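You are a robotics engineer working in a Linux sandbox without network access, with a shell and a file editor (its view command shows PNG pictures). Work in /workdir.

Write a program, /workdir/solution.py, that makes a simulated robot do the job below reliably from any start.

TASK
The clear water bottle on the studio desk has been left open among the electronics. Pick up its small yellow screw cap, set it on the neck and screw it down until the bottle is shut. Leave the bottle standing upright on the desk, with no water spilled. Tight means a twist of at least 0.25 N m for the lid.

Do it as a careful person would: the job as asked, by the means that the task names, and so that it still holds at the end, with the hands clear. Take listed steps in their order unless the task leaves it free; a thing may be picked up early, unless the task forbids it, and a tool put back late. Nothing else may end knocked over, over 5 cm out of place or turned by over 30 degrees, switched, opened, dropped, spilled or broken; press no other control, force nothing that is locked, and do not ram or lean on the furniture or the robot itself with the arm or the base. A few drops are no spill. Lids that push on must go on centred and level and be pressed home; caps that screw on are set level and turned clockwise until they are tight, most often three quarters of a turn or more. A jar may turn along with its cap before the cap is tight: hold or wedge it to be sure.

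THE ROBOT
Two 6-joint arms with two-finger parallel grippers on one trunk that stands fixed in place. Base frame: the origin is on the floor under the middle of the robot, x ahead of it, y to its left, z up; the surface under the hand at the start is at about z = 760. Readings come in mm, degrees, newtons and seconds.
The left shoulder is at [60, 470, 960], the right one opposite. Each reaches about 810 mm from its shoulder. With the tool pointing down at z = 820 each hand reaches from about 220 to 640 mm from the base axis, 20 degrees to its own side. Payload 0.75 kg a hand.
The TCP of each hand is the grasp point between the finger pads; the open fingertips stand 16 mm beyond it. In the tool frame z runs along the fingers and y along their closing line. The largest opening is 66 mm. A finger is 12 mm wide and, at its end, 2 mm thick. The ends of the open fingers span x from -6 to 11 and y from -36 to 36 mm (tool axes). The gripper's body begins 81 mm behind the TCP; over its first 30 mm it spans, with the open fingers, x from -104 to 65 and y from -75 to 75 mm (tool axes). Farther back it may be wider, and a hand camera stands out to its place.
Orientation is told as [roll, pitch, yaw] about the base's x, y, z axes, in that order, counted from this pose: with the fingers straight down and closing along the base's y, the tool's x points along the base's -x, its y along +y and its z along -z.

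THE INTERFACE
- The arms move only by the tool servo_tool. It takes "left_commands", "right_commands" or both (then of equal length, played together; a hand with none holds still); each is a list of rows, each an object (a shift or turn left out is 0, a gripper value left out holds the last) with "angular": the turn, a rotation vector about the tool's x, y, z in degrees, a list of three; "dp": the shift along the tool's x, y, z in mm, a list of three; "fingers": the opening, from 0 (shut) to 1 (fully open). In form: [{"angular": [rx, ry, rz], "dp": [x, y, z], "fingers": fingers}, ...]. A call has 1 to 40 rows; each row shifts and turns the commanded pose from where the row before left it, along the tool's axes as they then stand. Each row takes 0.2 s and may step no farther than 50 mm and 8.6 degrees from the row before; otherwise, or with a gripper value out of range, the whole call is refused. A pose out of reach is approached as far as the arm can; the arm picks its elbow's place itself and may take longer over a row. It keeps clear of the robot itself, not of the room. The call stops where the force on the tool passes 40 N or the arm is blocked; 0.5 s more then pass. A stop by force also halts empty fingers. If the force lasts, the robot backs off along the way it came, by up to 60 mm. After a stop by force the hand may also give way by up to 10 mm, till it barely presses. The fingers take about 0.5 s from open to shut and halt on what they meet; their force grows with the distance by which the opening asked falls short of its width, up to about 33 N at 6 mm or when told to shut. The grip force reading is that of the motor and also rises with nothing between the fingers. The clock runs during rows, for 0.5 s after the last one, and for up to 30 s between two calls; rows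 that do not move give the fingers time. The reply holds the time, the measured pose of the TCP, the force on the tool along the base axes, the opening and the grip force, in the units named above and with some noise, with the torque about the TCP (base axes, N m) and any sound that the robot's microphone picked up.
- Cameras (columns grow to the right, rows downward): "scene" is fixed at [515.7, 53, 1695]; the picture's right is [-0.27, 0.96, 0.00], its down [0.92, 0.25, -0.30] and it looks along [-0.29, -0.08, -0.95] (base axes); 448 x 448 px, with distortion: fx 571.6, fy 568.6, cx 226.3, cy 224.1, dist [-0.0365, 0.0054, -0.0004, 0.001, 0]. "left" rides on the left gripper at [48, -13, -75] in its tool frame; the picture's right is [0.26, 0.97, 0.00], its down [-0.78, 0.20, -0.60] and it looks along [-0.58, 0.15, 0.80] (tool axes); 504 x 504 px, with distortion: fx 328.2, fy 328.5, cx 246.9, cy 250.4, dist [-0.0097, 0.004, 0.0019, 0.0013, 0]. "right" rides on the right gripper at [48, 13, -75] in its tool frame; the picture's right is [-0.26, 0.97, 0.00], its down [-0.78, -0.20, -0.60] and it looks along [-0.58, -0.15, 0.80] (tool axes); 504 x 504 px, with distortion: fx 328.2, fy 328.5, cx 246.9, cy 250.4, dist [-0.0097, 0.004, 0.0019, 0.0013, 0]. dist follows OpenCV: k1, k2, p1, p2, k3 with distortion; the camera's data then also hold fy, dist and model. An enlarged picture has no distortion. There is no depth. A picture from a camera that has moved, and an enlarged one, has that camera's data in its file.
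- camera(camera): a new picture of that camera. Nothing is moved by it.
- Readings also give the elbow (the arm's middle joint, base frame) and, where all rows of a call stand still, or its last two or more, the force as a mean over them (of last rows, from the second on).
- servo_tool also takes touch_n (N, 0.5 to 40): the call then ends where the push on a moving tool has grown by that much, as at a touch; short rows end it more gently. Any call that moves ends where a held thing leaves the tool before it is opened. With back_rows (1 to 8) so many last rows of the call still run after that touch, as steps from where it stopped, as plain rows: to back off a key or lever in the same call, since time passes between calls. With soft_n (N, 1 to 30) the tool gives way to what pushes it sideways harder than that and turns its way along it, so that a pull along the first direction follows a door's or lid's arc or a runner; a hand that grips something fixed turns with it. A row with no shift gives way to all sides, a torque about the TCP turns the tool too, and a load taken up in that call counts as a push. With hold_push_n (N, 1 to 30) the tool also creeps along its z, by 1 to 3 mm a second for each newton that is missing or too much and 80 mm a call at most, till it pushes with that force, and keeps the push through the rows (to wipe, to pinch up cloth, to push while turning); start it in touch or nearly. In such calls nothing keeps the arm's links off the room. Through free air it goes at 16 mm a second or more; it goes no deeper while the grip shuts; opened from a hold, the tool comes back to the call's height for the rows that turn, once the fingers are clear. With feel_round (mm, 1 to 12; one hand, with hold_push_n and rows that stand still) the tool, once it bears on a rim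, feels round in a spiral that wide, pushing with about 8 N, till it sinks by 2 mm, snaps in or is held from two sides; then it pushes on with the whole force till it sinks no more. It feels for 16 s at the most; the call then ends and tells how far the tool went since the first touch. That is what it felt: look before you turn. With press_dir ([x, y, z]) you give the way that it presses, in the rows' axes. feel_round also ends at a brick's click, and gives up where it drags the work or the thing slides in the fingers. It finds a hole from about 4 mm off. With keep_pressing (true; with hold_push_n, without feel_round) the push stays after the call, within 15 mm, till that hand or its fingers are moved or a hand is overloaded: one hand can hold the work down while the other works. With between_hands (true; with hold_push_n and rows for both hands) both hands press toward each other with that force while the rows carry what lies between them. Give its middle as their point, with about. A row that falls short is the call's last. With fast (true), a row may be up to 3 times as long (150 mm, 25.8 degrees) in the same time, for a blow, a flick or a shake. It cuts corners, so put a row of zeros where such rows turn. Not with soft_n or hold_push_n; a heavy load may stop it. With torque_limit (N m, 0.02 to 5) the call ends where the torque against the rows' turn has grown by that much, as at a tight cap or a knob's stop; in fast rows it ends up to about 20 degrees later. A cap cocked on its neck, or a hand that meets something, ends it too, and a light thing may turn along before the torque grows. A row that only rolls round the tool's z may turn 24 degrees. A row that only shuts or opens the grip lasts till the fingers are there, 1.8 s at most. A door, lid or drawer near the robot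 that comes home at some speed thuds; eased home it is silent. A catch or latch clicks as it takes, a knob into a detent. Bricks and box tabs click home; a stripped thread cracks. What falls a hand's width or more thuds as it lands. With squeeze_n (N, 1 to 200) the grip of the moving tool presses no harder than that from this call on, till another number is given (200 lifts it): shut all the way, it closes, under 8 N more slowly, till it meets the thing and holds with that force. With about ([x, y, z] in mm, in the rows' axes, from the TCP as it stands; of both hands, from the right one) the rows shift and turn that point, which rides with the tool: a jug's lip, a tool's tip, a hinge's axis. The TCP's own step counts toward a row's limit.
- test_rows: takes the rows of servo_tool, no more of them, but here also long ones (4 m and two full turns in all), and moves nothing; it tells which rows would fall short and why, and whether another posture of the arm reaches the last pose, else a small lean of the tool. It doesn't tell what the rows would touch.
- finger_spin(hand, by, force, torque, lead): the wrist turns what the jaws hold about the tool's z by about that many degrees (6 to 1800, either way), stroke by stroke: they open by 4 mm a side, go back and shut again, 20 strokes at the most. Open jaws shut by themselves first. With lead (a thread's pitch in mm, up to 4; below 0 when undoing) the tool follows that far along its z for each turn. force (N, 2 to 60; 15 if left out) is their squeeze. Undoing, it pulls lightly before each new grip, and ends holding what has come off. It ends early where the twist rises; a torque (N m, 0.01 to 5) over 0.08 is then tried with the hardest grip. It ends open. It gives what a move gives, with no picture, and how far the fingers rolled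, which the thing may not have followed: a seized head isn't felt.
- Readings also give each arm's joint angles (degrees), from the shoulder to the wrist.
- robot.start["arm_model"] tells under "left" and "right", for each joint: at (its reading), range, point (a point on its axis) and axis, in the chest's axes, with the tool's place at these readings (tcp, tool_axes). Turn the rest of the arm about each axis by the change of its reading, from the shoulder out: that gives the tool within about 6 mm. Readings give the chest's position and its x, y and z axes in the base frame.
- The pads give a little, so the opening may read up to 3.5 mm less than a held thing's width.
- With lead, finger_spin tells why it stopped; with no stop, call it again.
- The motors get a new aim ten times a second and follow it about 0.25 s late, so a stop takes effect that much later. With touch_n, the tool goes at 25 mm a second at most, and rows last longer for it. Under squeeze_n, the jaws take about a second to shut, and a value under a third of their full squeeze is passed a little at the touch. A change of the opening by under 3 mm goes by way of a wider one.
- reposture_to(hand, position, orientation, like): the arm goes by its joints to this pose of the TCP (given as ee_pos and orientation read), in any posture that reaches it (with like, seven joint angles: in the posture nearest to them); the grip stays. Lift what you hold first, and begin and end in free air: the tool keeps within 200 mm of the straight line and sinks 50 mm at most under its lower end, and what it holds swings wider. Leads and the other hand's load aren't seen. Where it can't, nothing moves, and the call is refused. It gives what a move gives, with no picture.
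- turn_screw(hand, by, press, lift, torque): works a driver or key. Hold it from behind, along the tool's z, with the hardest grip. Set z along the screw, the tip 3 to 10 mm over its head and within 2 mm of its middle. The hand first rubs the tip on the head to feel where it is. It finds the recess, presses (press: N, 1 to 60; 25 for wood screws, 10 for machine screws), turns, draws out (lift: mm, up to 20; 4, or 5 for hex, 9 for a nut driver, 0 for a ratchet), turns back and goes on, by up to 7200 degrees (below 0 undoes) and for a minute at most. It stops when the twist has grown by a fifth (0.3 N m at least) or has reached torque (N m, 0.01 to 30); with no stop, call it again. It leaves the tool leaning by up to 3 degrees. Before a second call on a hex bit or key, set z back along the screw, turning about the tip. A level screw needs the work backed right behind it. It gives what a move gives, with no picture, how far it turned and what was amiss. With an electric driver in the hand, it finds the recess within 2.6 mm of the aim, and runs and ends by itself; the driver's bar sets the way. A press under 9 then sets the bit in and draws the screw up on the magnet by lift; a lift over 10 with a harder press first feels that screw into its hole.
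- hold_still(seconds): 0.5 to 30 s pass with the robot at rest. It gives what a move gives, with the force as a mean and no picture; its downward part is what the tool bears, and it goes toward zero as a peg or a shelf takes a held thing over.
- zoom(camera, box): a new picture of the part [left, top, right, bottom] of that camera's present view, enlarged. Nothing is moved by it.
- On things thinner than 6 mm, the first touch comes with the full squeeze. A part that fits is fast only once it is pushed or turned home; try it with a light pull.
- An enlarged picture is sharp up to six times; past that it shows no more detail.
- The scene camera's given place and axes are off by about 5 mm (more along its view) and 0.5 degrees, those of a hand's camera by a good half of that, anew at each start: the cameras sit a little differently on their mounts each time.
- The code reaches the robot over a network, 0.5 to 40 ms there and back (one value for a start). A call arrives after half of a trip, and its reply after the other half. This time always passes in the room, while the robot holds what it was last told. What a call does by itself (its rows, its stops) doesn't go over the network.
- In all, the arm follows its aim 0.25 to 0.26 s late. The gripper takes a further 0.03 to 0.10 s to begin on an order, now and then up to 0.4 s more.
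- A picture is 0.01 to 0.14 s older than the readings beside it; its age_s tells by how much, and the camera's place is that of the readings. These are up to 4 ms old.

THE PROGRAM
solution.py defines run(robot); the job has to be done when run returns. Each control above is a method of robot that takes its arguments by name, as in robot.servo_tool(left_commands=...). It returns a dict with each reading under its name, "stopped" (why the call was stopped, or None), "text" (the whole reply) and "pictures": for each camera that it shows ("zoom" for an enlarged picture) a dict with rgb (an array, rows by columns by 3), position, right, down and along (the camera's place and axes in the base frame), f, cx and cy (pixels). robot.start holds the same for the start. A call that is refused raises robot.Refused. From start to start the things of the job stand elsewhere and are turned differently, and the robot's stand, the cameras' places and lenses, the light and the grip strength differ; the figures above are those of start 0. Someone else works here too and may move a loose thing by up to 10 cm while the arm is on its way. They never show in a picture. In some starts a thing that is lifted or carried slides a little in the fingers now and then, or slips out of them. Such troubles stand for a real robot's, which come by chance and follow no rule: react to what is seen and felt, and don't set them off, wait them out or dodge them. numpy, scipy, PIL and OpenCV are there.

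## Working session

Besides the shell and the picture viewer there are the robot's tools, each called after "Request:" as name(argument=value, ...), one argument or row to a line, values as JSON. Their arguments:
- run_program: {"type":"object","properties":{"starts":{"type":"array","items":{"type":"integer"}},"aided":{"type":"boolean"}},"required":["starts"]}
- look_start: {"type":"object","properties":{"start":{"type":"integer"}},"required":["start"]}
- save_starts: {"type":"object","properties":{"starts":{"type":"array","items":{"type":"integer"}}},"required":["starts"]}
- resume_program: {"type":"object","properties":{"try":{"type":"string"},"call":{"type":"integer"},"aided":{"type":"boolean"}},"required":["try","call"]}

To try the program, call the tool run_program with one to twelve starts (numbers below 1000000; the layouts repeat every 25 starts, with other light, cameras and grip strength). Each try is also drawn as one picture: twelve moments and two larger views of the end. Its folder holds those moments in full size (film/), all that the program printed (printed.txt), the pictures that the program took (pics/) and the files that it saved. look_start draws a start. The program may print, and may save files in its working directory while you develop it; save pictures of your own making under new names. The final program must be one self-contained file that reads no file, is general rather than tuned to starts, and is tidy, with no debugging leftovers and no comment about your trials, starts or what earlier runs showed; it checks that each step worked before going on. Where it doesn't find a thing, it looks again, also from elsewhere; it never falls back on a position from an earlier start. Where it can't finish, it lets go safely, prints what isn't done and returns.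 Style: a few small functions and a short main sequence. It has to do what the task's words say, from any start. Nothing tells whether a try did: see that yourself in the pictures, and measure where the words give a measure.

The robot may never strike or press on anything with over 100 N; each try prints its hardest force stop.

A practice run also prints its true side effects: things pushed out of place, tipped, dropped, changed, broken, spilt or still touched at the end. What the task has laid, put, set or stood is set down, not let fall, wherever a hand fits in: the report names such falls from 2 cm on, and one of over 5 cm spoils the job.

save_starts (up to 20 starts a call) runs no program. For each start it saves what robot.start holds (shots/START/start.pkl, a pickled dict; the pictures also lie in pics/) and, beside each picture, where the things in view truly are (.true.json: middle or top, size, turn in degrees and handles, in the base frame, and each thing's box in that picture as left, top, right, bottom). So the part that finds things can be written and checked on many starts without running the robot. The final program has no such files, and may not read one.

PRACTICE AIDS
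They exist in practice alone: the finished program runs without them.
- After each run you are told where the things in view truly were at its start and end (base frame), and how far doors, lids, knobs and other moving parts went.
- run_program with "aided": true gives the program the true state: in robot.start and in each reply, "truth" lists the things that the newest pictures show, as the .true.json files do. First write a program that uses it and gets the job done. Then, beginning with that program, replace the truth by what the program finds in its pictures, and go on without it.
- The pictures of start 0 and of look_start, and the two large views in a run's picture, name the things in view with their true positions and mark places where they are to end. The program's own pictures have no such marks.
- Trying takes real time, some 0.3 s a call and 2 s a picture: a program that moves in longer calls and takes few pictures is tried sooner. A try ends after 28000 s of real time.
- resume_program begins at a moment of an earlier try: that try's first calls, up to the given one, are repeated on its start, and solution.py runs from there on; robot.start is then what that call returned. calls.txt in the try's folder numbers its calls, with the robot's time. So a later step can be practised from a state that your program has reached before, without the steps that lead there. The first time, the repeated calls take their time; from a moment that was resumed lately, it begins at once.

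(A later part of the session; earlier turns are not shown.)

Request:
run_program(
  starts=[112,113,114,115,116,117,118,119,120,121,122,123],
)

```text
start 112: the program ran to its end; ended at 183 s after 178 calls; force stops 0; side effects: none; picture: runs/032_start112/film.png
truly, at the start (base frame, mm): water bottle middle [399.0, 15.0, 866.0], turned -159.0 degrees; lid middle [340.0, -120.0, 766.0], turned -90.0 degrees
truly, at the end (base frame, mm): water bottle middle [393.0, -110.0, 866.0], turned -164.0 degrees; lid middle [393.0, -110.0, 970.0], turned 8.0 degrees; keypad zero key middle [588.0, -192.0, 767.0], slid to -0.0 (shut 0.0, open 1.0); keypad full-stop key middle [588.0, -219.0, 767.0], slid to -0.0 (shut 0.0, open 1.0); keypad enter key middle [588.0, -237.0, 767.0], slid to -0.0 (shut 0.0, open 1.0); right arrow key middle [587.0, -160.0, 767.0], slid to -0.0 (shut 0.0, open 1.0); down arrow key middle [587.0, -142.0, 767.0], slid to -0.0 (shut 0.0, open 1.0); space bar middle [585.0, 26.0, 767.0], slid to -0.0 (shut 0.0, open 1.0); left arrow key middle [587.0, -124.0, 767.0], slid to -0.0 (shut 0.0, open 1.0); keypad two key middle [606.0, -201.0, 767.0], slid to -0.0 (shut 0.0, open 1.0); keypad one key middle [606.0, -183.0, 767.0], slid to -0.0 (shut 0.0, open 1.0); keypad three key middle [606.0, -219.0, 767.0], slid to -0.0 (shut 0.0, open 1.0); keypad tab key middle [606.0, -237.0, 767.0], slid to -0.0 (shut 0.0, open 1.0); up arrow key middle [605.0, -142.0, 767.0], slid to -0.0 (shut 0.0, open 1.0); second control key middle [586.0, -96.0, 767.0], slid to -0.0 (shut 0.0, open 1.0); alt key middle [583.0, 101.0, 767.0], slid to -0.0 (shut 0.0, open 1.0)
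truly, parts that move: control key slides from 0 (shut) to 1 (open) mm: -0 at the start, -0 to -0 on the way, -0 at the end; fn key slides from 0 (shut) to 1 (open) mm: -0 at the start, -0 to -0 on the way, -0 at the end; shift key slides from 0 (shut) to 1 (open) mm: -0 at the start, -0 to -0 on the way, -0 at the end; alt key slides from 0 (shut) to 1 (open) mm: -0 at the start, -0 to -0 on the way, -0 at the end; caps key slides from 0 (shut) to 1 (open) mm: -0 at the start, -0 to -0 on the way, -0 at the end; keypad zero key slides from 0 (shut) to 1 (open) mm: -0 at the start, -0 to -0 on the way, -0 at the end; right arrow key slides from 0 (shut) to 1 (open) mm: -0 at the start, -0 to -0 on the way, -0 at the end; down arrow key slides from 0 (shut) to 1 (open) mm: -0 at the start, -0 to -0 on the way, -0 at the end
The bottle is shut and stands upright; the last twist read 0.45 N m.

start 113: the program ran to its end; ended at 140 s after 120 calls; force stops 0; side effects: none; picture: runs/032_start113/film.png
truly, at the start (base frame, mm): water bottle middle [505.0, 96.0, 866.0], turned -101.0 degrees; lid middle [340.0, -20.0, 766.0], turned -90.0 degrees; right arrow key middle [587.0, -60.0, 767.0], slid to -0.0 (shut 0.0, open 1.0); down arrow key middle [587.0, -42.0, 767.0], slid to -0.0 (shut 0.0, open 1.0); keypad zero key middle [588.0, -92.0, 767.0], slid to -0.0 (shut 0.0, open 1.0); left arrow key middle [587.0, -24.0, 767.0], slid to -0.0 (shut 0.0, open 1.0); keypad full-stop key middle [588.0, -119.0, 767.0], slid to -0.0 (shut 0.0, open 1.0); second control key middle [586.0, 3.0, 767.0], slid to -0.0 (shut 0.0, open 1.0); keypad enter key middle [588.0, -138.0, 767.0], slid to -0.0 (shut 0.0, open 1.0); menu key middle [586.0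, 28.0, 767.0], slid to -0.0 (shut 0.0, open 1.0); up arrow key middle [605.0, -42.0, 767.0], slid to -0.0 (shut 0.0, open 1.0); keypad one key middle [606.0, -83.0, 767.0], slid to -0.0 (shut 0.0, open 1.0); second alt key middle [586.0, 51.0, 767.0], slid to -0.0 (shut 0.0, open 1.0); keypad two key middle [606.0, -101.0, 767.0], slid to -0.0 (shut 0.0, open 1.0); keypad three key middle [606.0, -119.0, 767.0], slid to -0.0 (shut 0.0, open 1.0); second shift key middle [604.0, 15.0, 767.0], slid to -0.0 (shut 0.0, open 1.0)
truly, at the end (base frame, mm): water bottle middle [405.0, -102.0, 866.0], turned -107.0 degrees; lid middle [405.0, -102.0, 970.0], turned 5.0 degrees; keypad enter key middle [588.0, -138.0, 767.0], slid to -0.0 (shut 0.0, open 1.0); keypad full-stop key middle [588.0, -119.0, 767.0], slid to -0.0 (shut 0.0, open 1.0); menu key middle [586.0, 28.0, 767.0], slid to -0.0 (shut 0.0, open 1.0); second control key middle [586.0, 3.0, 767.0], slid to -0.0 (shut 0.0, open 1.0); main click button middle [556.0, -367.0, 776.0], slid to -0.0 (shut 0.0, open 1.0); second alt key middle [586.0, 51.0, 767.0], slid to -0.0 (shut 0.0, open 1.0); keypad tab key middle [606.0, -137.0, 767.0], slid to -0.0 (shut 0.0, open 1.0); left arrow key middle [587.0, -24.0, 767.0], slid to -0.0 (shut 0.0, open 1.0); keypad zero key middle [588.0, -92.0, 767.0], slid to -0.0 (shut 0.0, open 1.0); keypad three key middle [606.0, -119.0, 767.0], slid to -0.0 (shut 0.0, open 1.0); second shift key middle [604.0, 15.0, 767.0], slid to -0.0 (shut 0.0, open 1.0); keypad two key middle [606.0, -101.0, 767.0], slid to -0.0 (shut 0.0, open 1.0); slash key middle [604.0, 49.0, 767.0], slid to -0.0 (shut 0.0, open 1.0); keypad equals key middle [625.0, -137.0, 768.0], slid to -0.0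 (shut 0.0, open 1.0)
truly, parts that move: right arrow key slides from 0 (shut) to 1 (open) mm: -0 at the start, -0 to -0 on the way, -0 at the end; down arrow key slides from 0 (shut) to 1 (open) mm: -0 at the start, -0 to -0 on the way, -0 at the end; keypad zero key slides from 0 (shut) to 1 (open) mm: -0 at the start, -0 to -0 on the way, -0 at the end; left arrow key slides from 0 (shut) to 1 (open) mm: -0 at the start, -0 to -0 on the way, -0 at the end; keypad full-stop key slides from 0 (shut) to 1 (open) mm: -0 at the start, -0 to -0 on the way, -0 at the end; second control key slides from 0 (shut) to 1 (open) mm: -0 at the start, -0 to -0 on the way, -0 at the end; keypad enter key slides from 0 (shut) to 1 (open) mm: -0 at the start, -0 to -0 on the way, -0 at the end; menu key slides from 0 (shut) to 1 (open) mm: -0 at the start, -0 to -0 on the way, -0 at the end
The bottle is shut and stands upright; the last twist read 0.50 N m.

start 114: the program ran to its end; ended at 143 s after 120 calls; force stops 0; side effects: none; picture: runs/032_start114/film.png
truly, at the start (base frame, mm): water bottle middle [356.0, 49.0, 866.0], turned -120.0 degrees; lid middle [440.0, -120.0, 766.0], turned -90.0 degrees
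truly, at the end (base frame, mm): water bottle middle [406.0, -121.0, 866.0], turned -127.0 degrees; lid middle [406.0, -121.0, 970.0], turned -15.0 degrees; keypad zero key middle [688.0, -192.0, 767.0], slid to -0.0 (shut 0.0, open 1.0); right arrow key middle [687.0, -160.0, 767.0], slid to -0.0 (shut 0.0, open 1.0); down arrow key middle [687.0, -142.0, 767.0], slid to -0.0 (shut 0.0, open 1.0); left arrow key middle [687.0, -124.0, 767.0], slid to -0.0 (shut 0.0, open 1.0); space bar middle [685.0, 26.0, 767.0], slid to -0.0 (shut 0.0, open 1.0); second control key middle [686.0, -97.0, 767.0], slid to -0.0 (shut 0.0, open 1.0); second alt key middle [686.0, -49.0, 767.0], slid to -0.0 (shut 0.0, open 1.0); up arrow key middle [705.0, -142.0, 767.0], slid to -0.0 (shut 0.0, open 1.0); menu key middle [686.0, -72.0, 767.0], slid to -0.0 (shut 0.0, open 1.0); alt key middle [683.0, 101.0, 767.0], slid to -0.0 (shut 0.0, open 1.0); letter m key middle [703.0, 4.0, 767.0], slid to -0.0 (shut 0.0, open 1.0); letter n key middle [703.0, 22.0, 767.0], slid to -0.0 (shut 0.0, open 1.0); comma key middle [703.0, -14.0, 767.0], slid to -0.0 (shut 0.0, open 1.0); letter b key middle [703.0, 40.0, 767.0], slid to -0.0 (shut 0.0, open 1.0)
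truly, parts that move: keypad zero key slides from 0 (shut) to 1 (open) mm: -0 at the start, -0 to -0 on the way, -0 at the end; right arrow key slides from 0 (shut) to 1 (open) mm: -0 at the start, -0 to -0 on the way, -0 at the end; keypad full-stop key slides from 0 (shut) to 1 (open) mm: -0 at the start, -0 to -0 on the way, -0 at the end; down arrow key slides from 0 (shut) to 1 (open) mm: -0 at the start, -0 to -0 on the way, -0 at the end; keypad enter key slides from 0 (shut) to 1 (open) mm: -0 at the start, -0 to -0 on the way, -0 at the end; left arrow key slides from 0 (shut) to 1 (open) mm: -0 at the start, -0 to -0 on the way, -0 at the end; second control key slides from 0 (shut) to 1 (open) mm: -0 at the start, -0 to -0 on the way, -0 at the end; keypad one key slides from 0 (shut) to 1 (open) mm: -0 at the start, -0 to -0 on the way, -0 at the end
The bottle is shut and stands upright; the last twist read 0.46 N m.

start 115: the program ran to its end; ended at 199 s after 176 calls; force stops 0; side effects: none; picture: runs/032_start115/film.png
truly, at the start (base frame, mm): water bottle middle [369.0, 10.0, 866.0], turned 172.0 degrees; lid middle [390.0, -120.0, 766.0], turned -90.0 degrees
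truly, at the end (base frame, mm): water bottle middle [389.0, -96.0, 866.0], turned 164.0 degrees; lid middle [389.0, -96.0, 970.0], turned -14.0 degrees; keypad zero key middle [638.0, -192.0, 767.0], slid to -0.0 (shut 0.0, open 1.0); keypad full-stop key middle [638.0, -219.0, 767.0], slid to -0.0 (shut 0.0, open 1.0); right arrow key middle [637.0, -160.0, 767.0], slid to -0.0 (shut 0.0, open 1.0); keypad enter key middle [638.0, -238.0, 767.0], slid to -0.0 (shut 0.0, open 1.0); down arrow key middle [637.0, -142.0, 767.0], slid to -0.0 (shut 0.0, open 1.0); left arrow key middle [637.0, -124.0, 767.0], slid to -0.0 (shut 0.0, open 1.0); keypad two key middle [656.0, -201.0, 767.0], slid to -0.0 (shut 0.0, open 1.0); keypad one key middle [656.0, -183.0, 767.0], slid to -0.0 (shut 0.0, open 1.0); space bar middle [635.0, 26.0, 767.0], slid to -0.0 (shut 0.0, open 1.0); keypad three key middle [656.0, -219.0, 767.0], slid to -0.0 (shut 0.0, open 1.0); second control key middle [636.0, -97.0, 767.0], slid to -0.0 (shut 0.0, open 1.0); keypad tab key middle [656.0, -237.0, 767.0], slid to -0.0 (shut 0.0, open 1.0); up arrow key middle [655.0, -142.0, 767.0], slid to -0.0 (shut 0.0, open 1.0); alt key middle [633.0, 101.0, 767.0], slid to -0.0 (shut 0.0, open 1.0)
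truly, parts that move: keypad zero key slides from 0 (shut) to 1 (open) mm: -0 at the start, -0 to -0 on the way, -0 at the end; right arrow key slides from 0 (shut) to 1 (open) mm: -0 at the start, -0 to -0 on the way, -0 at the end; keypad full-stop key slides from 0 (shut) to 1 (open) mm: -0 at the start, -0 to -0 on the way, -0 at the end; down arrow key slides from 0 (shut) to 1 (open) mm: -0 at the start, -0 to -0 on the way, -0 at the end; keypad enter key slides from 0 (shut) to 1 (open) mm: -0 at the start, -0 to -0 on the way, -0 at the end; left arrow key slides from 0 (shut) to 1 (open) mm: -0 at the start, -0 to -0 on the way, -0 at the end; second control key slides from 0 (shut) to 1 (open) mm: -0 at the start, -0 to -0 on the way, -0 at the end; keypad one key slides from 0 (shut) to 1 (open) mm: -0 at the start, -0 to -0 on the way, -0 at the end
The bottle is shut and stands upright; the last twist read 0.45 N m.

start 116: the program ran to its end; ended at 170 s after 158 calls; force stops 0; side effects: none; picture: runs/032_start116/film.png
truly, at the start (base frame, mm): water bottle middle [405.0, 44.0, 866.0], turned -31.0 degrees; lid middle [490.0, -70.0, 766.0], turned -90.0 degrees
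truly, at the end (base frame, mm): water bottle middle [417.0, -114.0, 866.0], turned -35.0 degrees; lid middle [417.0, -114.0, 970.0], turned 5.0 degrees; keypad enter key middle [738.0, -188.0, 767.0], slid to -0.0 (shut 0.0, open 1.0); keypad full-stop key middle [738.0, -169.0, 767.0], slid to -0.0 (shut 0.0, open 1.0); keypad zero key middle [738.0, -142.0, 767.0], slid to -0.0 (shut 0.0, open 1.0); right arrow key middle [737.0, -110.0, 767.0], slid to -0.0 (shut 0.0, open 1.0); keypad three key middle [756.0, -169.0, 767.0], slid to -0.0 (shut 0.0, open 1.0); down arrow key middle [737.0, -92.0, 767.0], slid to -0.0 (shut 0.0, open 1.0); keypad two key middle [756.0, -151.0, 767.0], slid to -0.0 (shut 0.0, open 1.0); second alt key middle [736.0, 1.0, 767.0], slid to -0.0 (shut 0.0, open 1.0); keypad one key middle [756.0, -133.0, 767.0], slid to -0.0 (shut 0.0, open 1.0); left arrow key middle [737.0, -74.0, 767.0], slid to -0.0 (shut 0.0, open 1.0); menu key middle [736.0, -22.0, 767.0], slid to -0.0 (shut 0.0, open 1.0); space bar middle [735.0, 76.0, 767.0], slid to -0.0 (shut 0.0, open 1.0); second control key middle [736.0, -47.0, 767.0], slid to -0.0 (shut 0.0, open 1.0); up arrow key middle [755.0, -92.0, 767.0], slid to -0.0 (shut 0.0, open 1.0)
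truly, parts that move: keypad enter key slides from 0 (shut) to 1 (open) mm: -0 at the start, -0 to -0 on the way, -0 at the end; keypad full-stop key slides from 0 (shut) to 1 (open) mm: -0 at the start, -0 to -0 on the way, -0 at the end; keypad zero key slides from 0 (shut) to 1 (open) mm: -0 at the start, -0 to -0 on the way, -0 at the end; main click button slides from 0 (shut) to 1 (open) mm: -0 at the start, -0 to -0 on the way, -0 at the end; fn key slides from 0 (shut) to 1 (open) mm: -0 at the start, -0 to -0 on the way, -0 at the end; alt key slides from 0 (shut) to 1 (open) mm: -0 at the start, -0 to -0 on the way, -0 at the end; control key slides from 0 (shut) to 1 (open) mm: -0 at the start, -0 to -0 on the way, -0 at the end; menu click button slides from 0 (shut) to 1 (open) mm: -0 at the start, -0 to -0 on the way, -0 at the end
The bottle is shut and stands upright; the last twist read 0.50 N m.

start 117: the program ran to its end; ended at 143 s after 127 calls; force stops 0; side effects: none; picture: runs/032_start117/film.png
truly, at the start (base frame, mm): water bottle middle [350.0, 82.0, 866.0], turned -34.0 degrees; lid middle [440.0, -120.0, 766.0], turned -90.0 degrees
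truly, at the end (base frame, mm): water bottle middle [405.0, -127.0, 866.0], turned -37.0 degrees; lid middle [405.0, -127.0, 970.0], turned 0.0 degrees; keypad full-stop key middle [688.0, -219.0, 767.0], slid to -0.0 (shut 0.0, open 1.0); keypad zero key middle [688.0, -192.0, 767.0], slid to -0.0 (shut 0.0, open 1.0); keypad enter key middle [688.0, -238.0, 767.0], slid to -0.0 (shut 0.0, open 1.0); right arrow key middle [687.0, -160.0, 767.0], slid to -0.0 (shut 0.0, open 1.0); space bar middle [685.0, 26.0, 767.0], slid to -0.0 (shut 0.0, open 1.0); down arrow key middle [687.0, -142.0, 767.0], slid to -0.0 (shut 0.0, open 1.0); second alt key middle [686.0, -49.0, 767.0], slid to -0.0 (shut 0.0, open 1.0); left arrow key middle [687.0, -124.0, 767.0], slid to -0.0 (shut 0.0, open 1.0); keypad two key middle [706.0, -201.0, 767.0], slid to -0.0 (shut 0.0, open 1.0); keypad three key middle [706.0, -219.0, 767.0], slid to -0.0 (shut 0.0, open 1.0); alt key middle [683.0, 101.0, 767.0], slid to -0.0 (shut 0.0, open 1.0); keypad one key middle [706.0, -183.0, 767.0], slid to -0.0 (shut 0.0, open 1.0); menu key middle [686.0, -72.0, 767.0], slid to -0.0 (shut 0.0, open 1.0); keypad tab key middle [706.0, -237.0, 767.0], slid to -0.0 (shut 0.0, open 1.0)
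truly, parts that move: keypad zero key slides from 0 (shut) to 1 (open) mm: -0 at the start, -0 to -0 on the way, -0 at the end; right arrow key slides from 0 (shut) to 1 (open) mm: -0 at the start, -0 to -0 on the way, -0 at the end; keypad full-stop key slides from 0 (shut) to 1 (open) mm: -0 at the start, -0 to -0 on the way, -0 at the end; down arrow key slides from 0 (shut) to 1 (open) mm: -0 at the start, -0 to -0 on the way, -0 at the end; keypad enter key slides from 0 (shut) to 1 (open) mm: -0 at the start, -0 to -0 on the way, -0 at the end; left arrow key slides from 0 (shut) to 1 (open) mm: -0 at the start, -0 to -0 on the way, -0 at the end; second control key slides from 0 (shut) to 1 (open) mm: -0 at the start, -0 to -0 on the way, -0 at the end; keypad one key slides from 0 (shut) to 1 (open) mm: -0 at the start, -0 to -0 on the way, -0 at the end
The bottle is shut and stands upright; the last twist read 0.48 N m.

start 118: the program ran to its end; ended at 131 s after 117 calls; force stops 0; side effects: none; picture: runs/032_start118/film.png
truly, at the start (base frame, mm): water bottle middle [338.0, 84.0, 866.0], turned -85.0 degrees; lid middle [340.0, -120.0, 766.0], turned -90.0 degrees; control key middle [583.0, 149.0, 767.0], slid to -0.0 (shut 0.0, open 1.0); fn key middle [583.0, 124.0, 767.0], slid to -0.0 (shut 0.0, open 1.0); second control key middle [586.0, -96.0, 767.0], slid to -0.0 (shut 0.0, open 1.0); menu key middle [586.0, -71.0, 767.0], slid to -0.0 (shut 0.0, open 1.0); alt key middle [583.0, 101.0, 767.0], slid to -0.0 (shut 0.0, open 1.0); left arrow key middle [587.0, -124.0, 767.0], slid to -0.0 (shut 0.0, open 1.0); second alt key middle [586.0, -49.0, 767.0], slid to -0.0 (shut 0.0, open 1.0); down arrow key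 middle [587.0, -142.0, 767.0], slid to -0.0 (shut 0.0, open 1.0); right arrow key middle [587.0, -160.0, 767.0], slid to -0.0 (shut 0.0, open 1.0); shift key middle [601.0, 143.0, 767.0], slid to -0.0 (shut 0.0, open 1.0)
truly, at the end (base frame, mm): water bottle middle [334.0, -53.0, 866.0], turned -89.0 degrees; lid middle [334.0, -53.0, 970.0], turned -4.0 degrees; down arrow key middle [587.0, -142.0, 767.0], slid to -0.0 (shut 0.0, open 1.0); right arrow key middle [587.0, -160.0, 767.0], slid to -0.0 (shut 0.0, open 1.0); left arrow key middle [587.0, -124.0, 767.0], slid to -0.0 (shut 0.0, open 1.0); keypad zero key middle [588.0, -192.0, 767.0], slid to -0.0 (shut 0.0, open 1.0); second control key middle [586.0, -96.0, 767.0], slid to -0.0 (shut 0.0, open 1.0); keypad full-stop key middle [588.0, -219.0, 767.0], slid to -0.0 (shut 0.0, open 1.0); menu key middle [586.0, -71.0, 767.0], slid to -0.0 (shut 0.0, open 1.0); keypad enter key middle [588.0, -237.0, 767.0], slid to -0.0 (shut 0.0, open 1.0); up arrow key middle [605.0, -142.0, 767.0], slid to -0.0 (shut 0.0, open 1.0); second alt key middle [586.0, -49.0, 767.0], slid to -0.0 (shut 0.0, open 1.0); keypad one key middle [606.0, -183.0, 767.0], slid to -0.0 (shut 0.0, open 1.0); second shift key middle [604.0, -85.0, 767.0], slid to -0.0 (shut 0.0, open 1.0); keypad three key middle [606.0, -219.0, 767.0], slid to -0.0 (shut 0.0, open 1.0); keypad tab key middle [606.0, -237.0, 767.0], slid to -0.0 (shut 0.0, open 1.0)
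truly, parts that move: control key slides from 0 (shut) to 1 (open) mm: -0 at the start, -0 to -0 on the way, -0 at the end; fn key slides from 0 (shut) to 1 (open) mm: -0 at the start, -0 to -0 on the way, -0 at the end; second control key slides from 0 (shut) to 1 (open) mm: -0 at the start, -0 to -0 on the way, -0 at the end; menu key slides from 0 (shut) to 1 (open) mm: -0 at the start, -0 to -0 on the way, -0 at the end; alt key slides from 0 (shut) to 1 (open) mm: -0 at the start, -0 to -0 on the way, -0 at the end; left arrow key slides from 0 (shut) to 1 (open) mm: -0 at the start, -0 to -0 on the way, -0 at the end; second alt key slides from 0 (shut) to 1 (open) mm: -0 at the start, -0 to -0 on the way, -0 at the end; down arrow key slides from 0 (shut) to 1 (open) mm: -0 at the start, -0 to -0 on the way, -0 at the end
The bottle is shut and stands upright; the last twist read 0.47 N m.

start 119: the program ran to its end; ended at 341 s after 334 calls; force stops 1, the hardest at 40 N; side effects: none; picture: runs/032_start119/film.png
truly, at the start (base frame, mm): water bottle middle [442.0, 83.0, 866.0], turned 86.0 degrees; lid middle [490.0, -170.0, 766.0], turned -90.0 degrees
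truly, at the end (base frame, mm): water bottle middle [415.0, -128.0, 866.0], turned 88.0 degrees; lid middle [415.0, -128.0, 970.0], turned 1.0 degrees; right arrow key middle [737.0, -210.0, 767.0], slid to -0.0 (shut 0.0, open 1.0); down arrow key middle [737.0, -192.0, 767.0], slid to -0.0 (shut 0.0, open 1.0); left arrow key middle [737.0, -174.0, 767.0], slid to -0.0 (shut 0.0, open 1.0); second control key middle [736.0, -147.0, 767.0], slid to -0.0 (shut 0.0, open 1.0); menu key middle [736.0, -122.0, 767.0], slid to -0.0 (shut 0.0, open 1.0); up arrow key middle [755.0, -192.0, 767.0], slid to -0.0 (shut 0.0, open 1.0); second alt key middle [736.0, -99.0, 767.0], slid to -0.0 (shut 0.0, open 1.0); space bar middle [735.0, -24.0, 767.0], slid to -0.0 (shut 0.0, open 1.0); alt key middle [733.0, 51.0, 767.0], slid to -0.0 (shut 0.0, open 1.0); second shift key middle [754.0, -135.0, 767.0], slid to -0.0 (shut 0.0, open 1.0); fn key middle [733.0, 74.0, 767.0], slid to -0.0 (shut 0.0, open 1.0)
truly, parts that move: left arrow key slides from 0 (shut) to 1 (open) mm: -0 at the start, -0 to -0 on the way, -0 at the end; down arrow key slides from 0 (shut) to 1 (open) mm: -0 at the start, -0 to -0 on the way, -0 at the end; right arrow key slides from 0 (shut) to 1 (open) mm: -0 at the start, -0 to -0 on the way, -0 at the end; second control key slides from 0 (shut) to 1 (open) mm: -0 at the start, -0 to -0 on the way, -0 at the end; main click button slides from 0 (shut) to 1 (open) mm: -0 at the start, -0 to -0 on the way, -0 at the end; keypad enter key slides from 0 (shut) to 1 (open) mm: -0 at the start, -0 to -0 on the way, -0 at the end; keypad full-stop key slides from 0 (shut) to 1 (open) mm: -0 at the start, -0 to -0 on the way, -0 at the end; keypad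 zero key slides from 0 (shut) to 1 (open) mm: -0 at the start, -0 to -0 on the way, -0 at the end
Starting over: the cap has slid toward the fingertips.
The bottle is shut and stands upright; the last twist read 0.51 N m.

start 120: the program ran to its end; ended at 201 s after 197 calls; force stops 0; side effects: none; picture: runs/032_start120/film.png
truly, at the start (base frame, mm): water bottle middle [408.0, 58.0, 866.0], turned -65.0 degrees; lid middle [340.0, -70.0, 766.0], turned -90.0 degrees
truly, at the end (base frame, mm): water bottle middle [414.0, -115.0, 866.0], turned -69.0 degrees; lid middle [414.0, -115.0, 970.0], turned -6.0 degrees; keypad enter key middle [588.0, -187.0, 767.0], slid to -0.0 (shut 0.0, open 1.0); keypad full-stop key middle [588.0, -169.0, 767.0], slid to -0.0 (shut 0.0, open 1.0); keypad zero key middle [588.0, -142.0, 767.0], slid to -0.0 (shut 0.0, open 1.0); keypad tab key middle [606.0, -187.0, 767.0], slid to -0.0 (shut 0.0, open 1.0); second alt key middle [586.0, 1.0, 767.0], slid to -0.0 (shut 0.0, open 1.0); keypad three key middle [606.0, -169.0, 767.0], slid to -0.0 (shut 0.0, open 1.0); menu key middle [586.0, -21.0, 767.0], slid to -0.0 (shut 0.0, open 1.0); keypad two key middle [606.0, -151.0, 767.0], slid to -0.0 (shut 0.0, open 1.0); right arrow key middle [587.0, -110.0, 767.0], slid to -0.0 (shut 0.0, open 1.0); space bar middle [585.0, 76.0, 767.0], slid to -0.0 (shut 0.0, open 1.0); keypad one key middle [606.0, -133.0, 767.0], slid to -0.0 (shut 0.0, open 1.0); keypad equals key middle [625.0, -187.0, 768.0], slid to -0.0 (shut 0.0, open 1.0); down arrow key middle [587.0, -92.0, 767.0], slid to -0.0 (shut 0.0, open 1.0); full-stop key middle [604.0, 18.0, 767.0], slid to -0.0 (shut 0.0, open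 1.0)
truly, parts that move: control key slides from 0 (shut) to 1 (open) mm: -0 at the start, -0 to -0 on the way, -0 at the end; fn key slides from 0 (shut) to 1 (open) mm: -0 at the start, -0 to -0 on the way, -0 at the end; shift key slides from 0 (shut) to 1 (open) mm: -0 at the start, -0 to -0 on the way, -0 at the end; alt key slides from 0 (shut) to 1 (open) mm: -0 at the start, -0 to -0 on the way, -0 at the end; letter z key slides from 0 (shut) to 1 (open) mm: -0 at the start, -0 to -0 on the way, -0 at the end; caps key slides from 0 (shut) to 1 (open) mm: -0 at the start, -0 to -0 on the way, -0 at the end; letter x key slides from 0 (shut) to 1 (open) mm: -0 at the start, -0 to -0 on the way, -0 at the end; letter a key slides from 0 (shut) to 1 (open) mm: -0 at the start, -0 to -0 on the way, -0 at the end
The bottle is shut and stands upright; the last twist read 0.50 N m.

start 121: the program ran to its end; ended at 176 s after 166 calls; force stops 0; side effects: none; picture: runs/032_start121/film.png
truly, at the start (base frame, mm): water bottle middle [343.0, 68.0, 866.0], turned 150.0 degrees; lid middle [440.0, -20.0, 766.0], turned -90.0 degrees
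truly, at the end (base frame, mm): water bottle middle [405.0, -126.0, 866.0], turned 147.0 degrees; lid middle [405.0, -126.0, 970.0], turned 7.0 degrees; keypad enter key middle [688.0, -138.0, 767.0], slid to -0.0 (shut 0.0, open 1.0); keypad full-stop key middle [688.0, -119.0, 767.0], slid to -0.0 (shut 0.0, open 1.0); keypad zero key middle [688.0, -92.0, 767.0], slid to -0.0 (shut 0.0, open 1.0); keypad tab key middle [706.0, -137.0, 767.0], slid to -0.0 (shut 0.0, open 1.0); keypad three key middle [706.0, -119.0, 767.0], slid to -0.0 (shut 0.0, open 1.0); second control key middle [686.0, 3.0, 767.0], slid to -0.0 (shut 0.0, open 1.0); menu key middle [686.0, 28.0, 767.0], slid to -0.0 (shut 0.0, open 1.0); left arrow key middle [687.0, -24.0, 767.0], slid to -0.0 (shut 0.0, open 1.0); second alt key middle [686.0, 51.0, 767.0], slid to -0.0 (shut 0.0, open 1.0); down arrow key middle [687.0, -42.0, 767.0], slid to -0.0 (shut 0.0, open 1.0); keypad two key middle [706.0, -101.0, 767.0], slid to -0.0 (shut 0.0, open 1.0); right arrow key middle [687.0, -60.0, 767.0], slid to -0.0 (shut 0.0, open 1.0); keypad equals key middle [725.0, -137.0, 768.0], slid to -0.0 (shut 0.0, open 1.0); keypad one key middle [706.0, -83.0, 767.0], slid to -0.0 (shut 0.0, open 1.0)
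truly, parts that move: keypad enter key slides from 0 (shut) to 1 (open) mm: -0 at the start, -0 to -0 on the way, -0 at the end; keypad full-stop key slides from 0 (shut) to 1 (open) mm: -0 at the start, -0 to -0 on the way, -0 at the end; main click button slides from 0 (shut) to 1 (open) mm: -0 at the start, -0 to -0 on the way, -0 at the end; keypad zero key slides from 0 (shut) to 1 (open) mm: -0 at the start, -0 to -0 on the way, -0 at the end; keypad tab key slides from 0 (shut) to 1 (open) mm: -0 at the start, -0 to -0 on the way, -0 at the end; keypad three key slides from 0 (shut) to 1 (open) mm: -0 at the start, -0 to -0 on the way, -0 at the end; right arrow key slides from 0 (shut) to 1 (open) mm: -0 at the start, -0 to -0 on the way, -0 at the end; keypad two key slides from 0 (shut) to 1 (open) mm: -0 at the start, -0 to -0 on the way, -0 at the end
The bottle is shut and stands upright; the last twist read 0.59 N m.

start 122: the program ran to its end; ended at 186 s after 169 calls; force stops 0; side effects: none; picture: runs/032_start122/film.png
truly, at the start (base frame, mm): water bottle middle [488.0, 26.0, 866.0], turned -126.0 degrees; lid middle [340.0, -20.0, 766.0], turned -90.0 degrees; keypad enter key middle [588.0, -138.0, 767.0], slid to -0.0 (shut 0.0, open 1.0); keypad full-stop key middle [588.0, -119.0, 767.0], slid to -0.0 (shut 0.0, open 1.0); keypad zero key middle [588.0, -92.0, 767.0], slid to -0.0 (shut 0.0, open 1.0); right arrow key middle [587.0, -60.0, 767.0], slid to -0.0 (shut 0.0, open 1.0); keypad tab key middle [606.0, -137.0, 767.0], slid to -0.0 (shut 0.0, open 1.0); keypad three key middle [606.0, -119.0, 767.0], slid to -0.0 (shut 0.0, open 1.0); keypad two key middle [606.0, -101.0, 767.0], slid to -0.0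 (shut 0.0, open 1.0); keypad one key middle [606.0, -83.0, 767.0], slid to -0.0 (shut 0.0, open 1.0); keypad equals key middle [625.0, -137.0, 768.0], slid to -0.0 (shut 0.0, open 1.0); keypad six key middle [624.0, -119.0, 768.0], slid to -0.0 (shut 0.0, open 1.0); main click button middle [556.0, -367.0, 776.0], slid to -0.0 (shut 0.0, open 1.0); up arrow key middle [605.0, -42.0, 767.0], slid to -0.0 (shut 0.0, open 1.0); keypad five key middle [624.0, -101.0, 768.0], slid to -0.0 (shut 0.0, open 1.0); keypad four key middle [624.0, -82.0, 768.0], slid to -0.0 (shut 0.0, open 1.0)
truly, at the end (base frame, mm): water bottle middle [409.0, -112.0, 866.0], turned -129.0 degrees; lid middle [409.0, -112.0, 970.0], turned 7.0 degrees; menu key middle [586.0, 28.0, 767.0], slid to -0.0 (shut 0.0, open 1.0); second control key middle [586.0, 3.0, 767.0], slid to -0.0 (shut 0.0, open 1.0); second alt key middle [586.0, 51.0, 767.0], slid to -0.0 (shut 0.0, open 1.0); left arrow key middle [587.0, -24.0, 767.0], slid to -0.0 (shut 0.0, open 1.0); keypad enter key middle [588.0, -138.0, 767.0], slid to -0.0 (shut 0.0, open 1.0); down arrow key middle [587.0, -42.0, 767.0], slid to -0.0 (shut 0.0, open 1.0); keypad full-stop key middle [588.0, -119.0, 767.0], slid to -0.0 (shut 0.0, open 1.0); second shift key middle [604.0, 15.0, 767.0], slid to -0.0 (shut 0.0, open 1.0); slash key middle [604.0, 49.0, 767.0], slid to -0.0 (shut 0.0, open 1.0); main click button middle [556.0, -367.0, 776.0], slid to -0.0 (shut 0.0, open 1.0); keypad tab key middle [606.0, -137.0, 767.0], slid to -0.0 (shut 0.0, open 1.0); full-stop key middle [604.0, 67.0, 767.0], slid to -0.0 (shut 0.0, open 1.0); space bar middle [585.0, 126.0, 767.0], slid to -0.0 (shut 0.0, open 1.0); keypad zero key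 middle [588.0, -92.0, 767.0], slid to -0.0 (shut 0.0, open 1.0)
truly, parts that move: keypad enter key slides from 0 (shut) to 1 (open) mm: -0 at the start, -0 to -0 on the way, -0 at the end; keypad full-stop key slides from 0 (shut) to 1 (open) mm: -0 at the start, -0 to -0 on the way, -0 at the end; keypad zero key slides from 0 (shut) to 1 (open) mm: -0 at the start, -0 to -0 on the way, -0 at the end; right arrow key slides from 0 (shut) to 1 (open) mm: -0 at the start, -0 to -0 on the way, -0 at the end; keypad tab key slides from 0 (shut) to 1 (open) mm: -0 at the start, -0 to -0 on the way, -0 at the end; keypad three key slides from 0 (shut) to 1 (open) mm: -0 at the start, -0 to -0 on the way, -0 at the end; keypad two key slides from 0 (shut) to 1 (open) mm: -0 at the start, -0 to -0 on the way, -0 at the end; keypad one key slides from 0 (shut) to 1 (open) mm: -0 at the start, -0 to -0 on the way, -0 at the end
The bottle is shut and stands upright; the last twist read 0.46 N m.

start 123: the program ran to its end; ended at 194 s after 186 calls; force stops 0; side effects: none; picture: runs/032_start123/film.png
truly, at the start (base frame, mm): water bottle middle [383.0, 53.0, 866.0], turned 66.0 degrees; lid middle [440.0, -20.0, 766.0], turned -90.0 degrees
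truly, at the end (base frame, mm): water bottle middle [400.0, -118.0, 866.0], turned 58.0 degrees; lid middle [400.0, -118.0, 970.0], turned -1.0 degrees; keypad enter key middle [688.0, -137.0, 767.0], slid to -0.0 (shut 0.0, open 1.0); keypad full-stop key middle [688.0, -119.0, 767.0], slid to -0.0 (shut 0.0, open 1.0); second control key middle [686.0, 4.0, 767.0], slid to -0.0 (shut 0.0, open 1.0); menu key middle [686.0, 29.0, 767.0], slid to -0.0 (shut 0.0, open 1.0); keypad zero key middle [688.0, -92.0, 767.0], slid to -0.0 (shut 0.0, open 1.0); second alt key middle [686.0, 51.0, 767.0], slid to -0.0 (shut 0.0, open 1.0); left arrow key middle [687.0, -24.0, 767.0], slid to -0.0 (shut 0.0, open 1.0); keypad tab key middle [706.0, -137.0, 767.0], slid to -0.0 (shut 0.0, open 1.0); down arrow key middle [687.0, -42.0, 767.0], slid to -0.0 (shut 0.0, open 1.0); keypad three key middle [706.0, -119.0, 767.0], slid to -0.0 (shut 0.0, open 1.0); keypad two key middle [706.0, -101.0, 767.0], slid to -0.0 (shut 0.0, open 1.0); second shift key middle [704.0, 15.0, 767.0], slid to -0.0 (shut 0.0, open 1.0); slash key middle [704.0, 49.0, 767.0], slid to -0.0 (shut 0.0, open 1.0); space bar middle [685.0, 126.0, 767.0], slid to -0.0 (shut 0.0, open 1.0)
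truly, parts that move: keypad enter key slides from 0 (shut) to 1 (open) mm: -0 at the start, -0 to -0 on the way, -0 at the end; keypad full-stop key slides from 0 (shut) to 1 (open) mm: -0 at the start, -0 to -0 on the way, -0 at the end; keypad zero key slides from 0 (shut) to 1 (open) mm: -0 at the start, -0 to -0 on the way, -0 at the end; main click button slides from 0 (shut) to 1 (open) mm: -0 at the start, -0 to -0 on the way, -0 at the end; keypad tab key slides from 0 (shut) to 1 (open) mm: -0 at the start, -0 to -0 on the way, -0 at the end; keypad three key slides from 0 (shut) to 1 (open) mm: -0 at the start, -0 to -0 on the way, -0 at the end; right arrow key slides from 0 (shut) to 1 (open) mm: -0 at the start, -0 to -0 on the way, -0 at the end; keypad two key slides from 0 (shut) to 1 (open) mm: -0 at the start, -0 to -0 on the way, -0 at the end
The bottle is shut and stands upright; the last twist read 0.47 N m.
```

View /workdir/runs/032_start119/film.png

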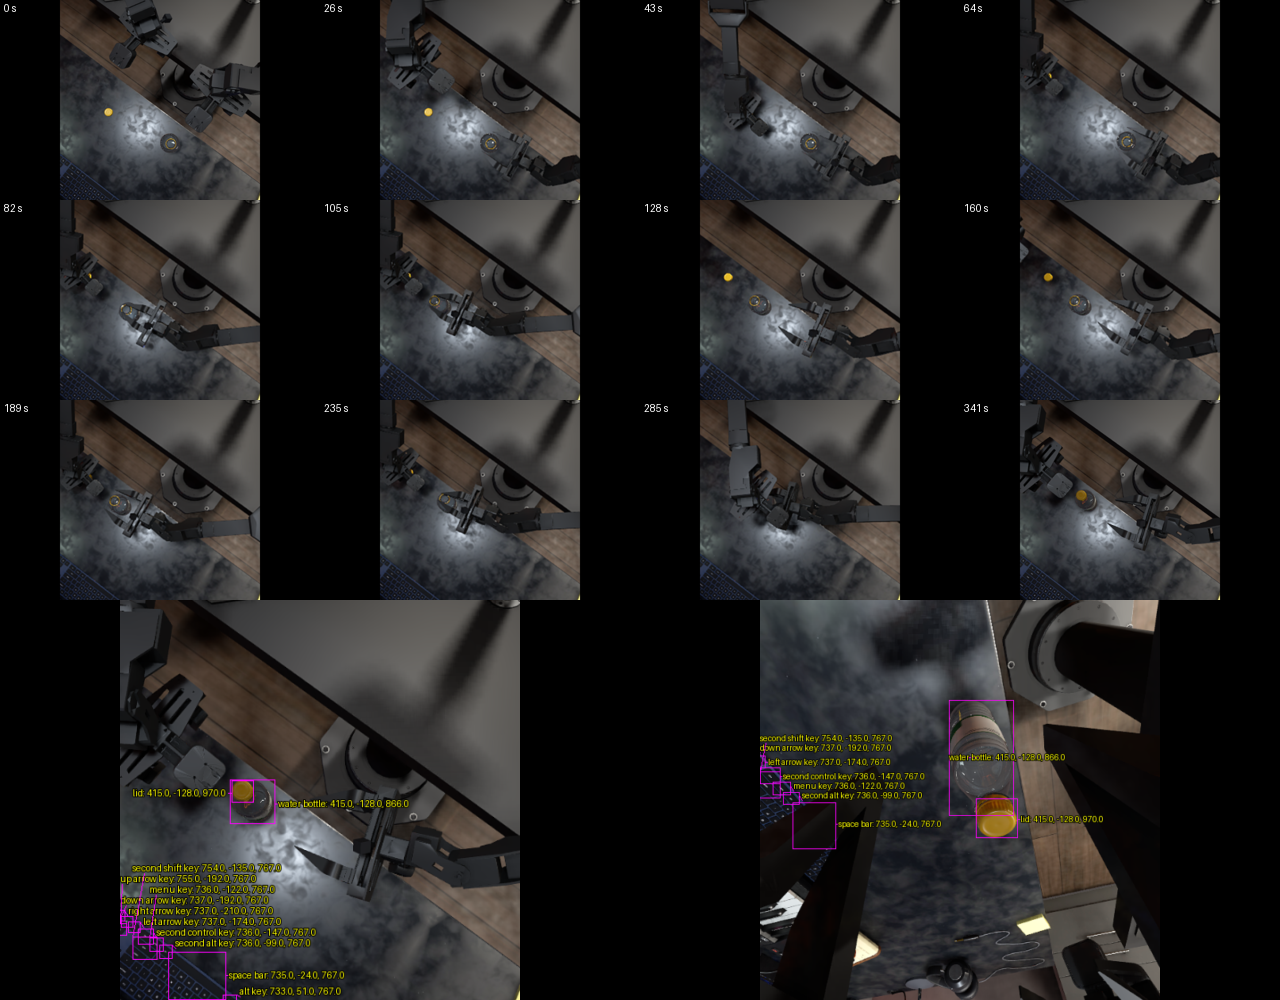

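```bash
cd /workdir; ls runs/032_start119; head -5 runs/032_start119/calls.txt | cut -c1-300; grep -n -i "stop\|force" runs/032_start119/calls.txt | cut -c1-260 | head -30; cat runs/032_start119/printed.txt
```

```text
calls.txt
film
film.png
pics
printed.txt
solution.py
1 2.4 s reposture_to
2 3.1 s servo_tool
3 6.1 s servo_tool
4 6.1 s zoom
5 6.6 s zoom
Starting over: the cap has slid toward the fingertips.
The bottle is shut and stands upright; the last twist read 0.51 N m.
```

```bash
cd /workdir; cp solution.py dev/final_v2.py; ls runs/032_start119/pics | head -8; cat runs/032_start119/pics/$(ls runs/032_start119/pics | grep json | sed -n 5p); echo; awk '{printf "%s:%s:%s ", $1,$2,substr($4,1,1)}' runs/032_start119/calls.txt; echo; cat dev/probe_state.py | head -30; cat dev/sm.py | head -30
```

```text
000_left.json
000_left.png
000_right.json
000_right.png
000_scene.json
000_scene.png
005_zoom.json
005_zoom.png
{"position": [385.8, -238.7, 1146.6], "right": [-0.9656, 0.2598, 0.003], "down": [0.2099, 0.7732, 0.5984], "along": [0.1531, 0.5785, -0.8012], "f": 1462.8, "cx": 160.6, "cy": -244.8, "age_s": 0.031}
1:2.4:r 2:3.1:s 3:6.1:s 4:6.1:z 5:6.6:z 6:7.8:s 7:8.5:s 8:8.6:z 9:8.9:z 10:9.5:z 11:9.8:z 12:10.1:z 13:12.6:s 14:16.6:r 15:16.6:z 16:19.2:s 17:19.2:z 18:21.1:s 19:21.1:z 20:23.4:s 21:24.1:s 22:25.8:s 23:25.9:z 24:26.3:z 25:28.1:s 26:29.9:s 27:29.9:z 28:32.1:s 29:32.1:z 30:34.1:s 31:34.8:s 32:34.9:z 33:36.1:s 34:36.9:s 35:37.6:s 36:37.7:z 37:39.2:s 38:40.0:s 39:40.7:s 40:41.4:s 41:42.2:s 42:42.9:s 43:43.7:s 44:44.5:s 45:45.3:s 46:46.0:s 47:46.8:s 48:47.5:s 49:48.2:s 50:48.3:z 51:50.1:s 52:51.4:s 53:51.5:z 54:53.6:s 55:53.7:z 56:55.0:s 57:55.7:s 58:57.2:s 59:58.2:s 60:59.1:s 61:59.9:s 62:60.6:s 63:60.7:z 64:62.0:s 65:62.7:s 66:64.3:s 67:64.3:z 68:65.9:s 69:66.0:z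 70:67.9:s 71:67.9:z 72:70.1:s 73:71.2:s 74:72.2:s 75:72.9:s 76:73.7:s 77:73.7:z 78:74.9:s 79:74.9:z 80:76.3:s 81:76.3:z 82:77.5:s 83:77.5:z 84:78.8:s 85:78.8:z 86:80.0:s 87:80.0:z 88:81.2:s 89:81.2:z 90:82.4:s 91:82.4:z 92:83.6:s 93:83.6:z 94:84.8:s 95:84.8:z 96:86.0:s 97:87.1:s 98:88.3:s 99:89.4:s 100:90.6:s 101:91.7:s 102:93.0:s 103:93.1:z 104:94.6:s 105:95.3:s 106:96.7:s 107:96.7:z 108:98.2:s 109:99.0:s 110:99.7:s 111:100.9:s 112:102.0:s 113:103.2:s 114:104.3:s 115:105.4:s 116:106.6:s 117:107.7:s 118:108.9:s 119:110.0:s 120:111.2:s 121:112.3:s 122:113.4:s 123:114.8:s 124:116.3:s 125:118.7:s 126:123.2:s 127:124.6:s 128:128.3:s 129:131.7:r 130:132.4:s 131:134.6:s 132:134.6:z 133:134.9:z 134:135.3:z 135:135.6:z 136:136.0:z 137:137.3:s 138:138.1:s 139:138.1:z 140:138.5:z 141:139.2:z 142:139.5:z 143:140.0:z 144:140.7:z 145:141.0:z 146:141.2:z 147:141.4:z 148:141.5:z 149:141.8:z 150:142.6:z 151:142.7:z 152:142.8:z 153:142.8:z 154:144.2:s 155:144.2:z 156:144.6:z 157:145.3:z 158:145.8:z 159:146.1:z 160:146.6:z 161:146.9:z 162:146.9:z 163:147.0:z 164:147.1:z 165:147.4:z 166:148.3:z 167:148.6:z 168:148.7:z 169:148.7:z 170:151.1:s 171:151.1:z 172:151.5:z 173:152.3:z 174:153.0:z 175:153.2:z 176:153.6:z 177:154.2:z 178:154.3:z 179:154.7:z 180:156.1:s 181:159.7:r 182:159.7:z 183:161.5:s 184:161.6:z 185:163.3:s 186:163.3:z 187:165.7:s 188:166.4:s 189:168.2:s 190:168.2:z 191:168.5:z 192:168.9:z 193:169.3:z 194:169.7:z 195:172.7:s 196:174.4:s 197:174.5:z 198:176.5:s 199:176.5:z 200:178.5:s 201:179.3:s 202:179.3:z 203:180.5:s 204:180.5:z 205:182.3:s 206:183.0:s 207:183.7:s 208:184.5:s 209:185.2:s 210:186.0:s 211:186.7:s 212:187.5:s 213:187.5:z 214:189.3:s 215:190.7:s 216:190.7:z 217:191.9:s 218:192.0:z 219:193.3:s 220:194.0:s 221:195.6:s 222:196.5:s 223:197.7:s 224:198.6:s 225:199.8:s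 226:200.7:s 227:201.8:s 228:203.4:s 229:203.4:z 230:205.0:s 231:205.1:z 232:207.2:s 233:207.2:z 234:208.5:s 235:209.2:s 236:210.8:s 237:211.7:s 238:212.9:s 239:214.0:s 240:214.9:s 241:216.4:s 242:216.4:z 243:217.6:s 244:217.6:z 245:219.0:s 246:219.0:z 247:220.2:s 248:221.3:s 249:222.5:s 250:223.8:s 251:223.9:z 252:225.5:s 253:226.4:s 254:228.2:s 255:229.1:s 256:230.1:s 257:231.1:s 258:231.9:s 259:232.6:s 260:232.6:z 261:233.8:s 262:233.8:z 263:235.0:s 264:236.1:s 265:237.3:s 266:238.4:s 267:239.6:s 268:240.7:s 269:241.8:s 270:243.0:s 271:244.3:s 272:245.7:s 273:245.7:z 274:247.4:s 275:248.2:s 276:249.5:s 277:249.5:z 278:252.0:s 279:253.4:s 280:253.4:z 281:253.8:z 282:255.9:s 283:256.7:s 284:256.7:z 285:257.2:z 286:258.8:s 287:260.0:s 288:261.1:s 289:262.3:s 290:263.4:s 291:264.6:s 292:265.7:s 293:266.8:s 294:268.0:s 295:285.1:s 296:290.7:s 297:294.2:s 298:295.6:s 299:298.7:s 300:299.5:s 301:300.2:s 302:301.0:s 303:301.8:s 304:302.6:s 305:302.6:z 306:303.7:s 307:304.5:s 308:305.2:s 309:306.0:s 310:306.7:s 311:307.4:s 312:308.2:s 313:308.9:s 314:309.0:z 315:310.0:s 316:310.9:s 317:311.7:s 318:312.4:s 319:312.4:z 320:314.2:s 321:317.0:s 322:319.7:s 323:321.1:s 324:324.0:s 325:326.5:s 326:327.8:s 327:329.4:s 328:330.9:s 329:333.3:s 330:334.5:s 331:335.8:s 332:339.4:s 333:340.8:s 334:340.9:z 
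def run(robot):
    print(robot.start["text"])
    for cam in ("left", "right"):
        r = robot.camera(camera=cam)
        for t in r.get("truth", []):
            if t["name"] in ("lid", "water bottle"):
                print(cam, t["name"], t["centre"], t["tilt"], t["yaw"])
    robot.zoom(camera="left", box=[120, 60, 380, 320])
import sys,re,glob
for d in sorted(glob.glob(f'/workdir/runs/{sys.argv[1]}_start*'),key=lambda d:int(d.split('start')[-1])):
    L=open(d+'/notes.txt').read().split('\n')
    g=[l.split()[-1] for l in L if 'grip right (0,)' in l][:1]+[l.split()[-1] for l in L if 'grip left (0,)' in l][:1]
    tw=[l.split() for l in L if re.search(r'\] turn ',l)]
    print('==',d.split('/')[-1],'grip',g,'turned',tw[-1][3] if tw else None,'twists',' '.join(t[4] for t in tw), L[-2][:14])
    for l in L:
        if re.search(r'TROUBLE|Trouble|Error|Refused|NOTHING| None |settle \w+ False|TEXT|seated',l) and 'torque grew' not in l and 'head pan' not in l and ' find ' not in l: print('    ',l[:int(sys.argv[2]) if len(sys.argv)>2 else 200])
```

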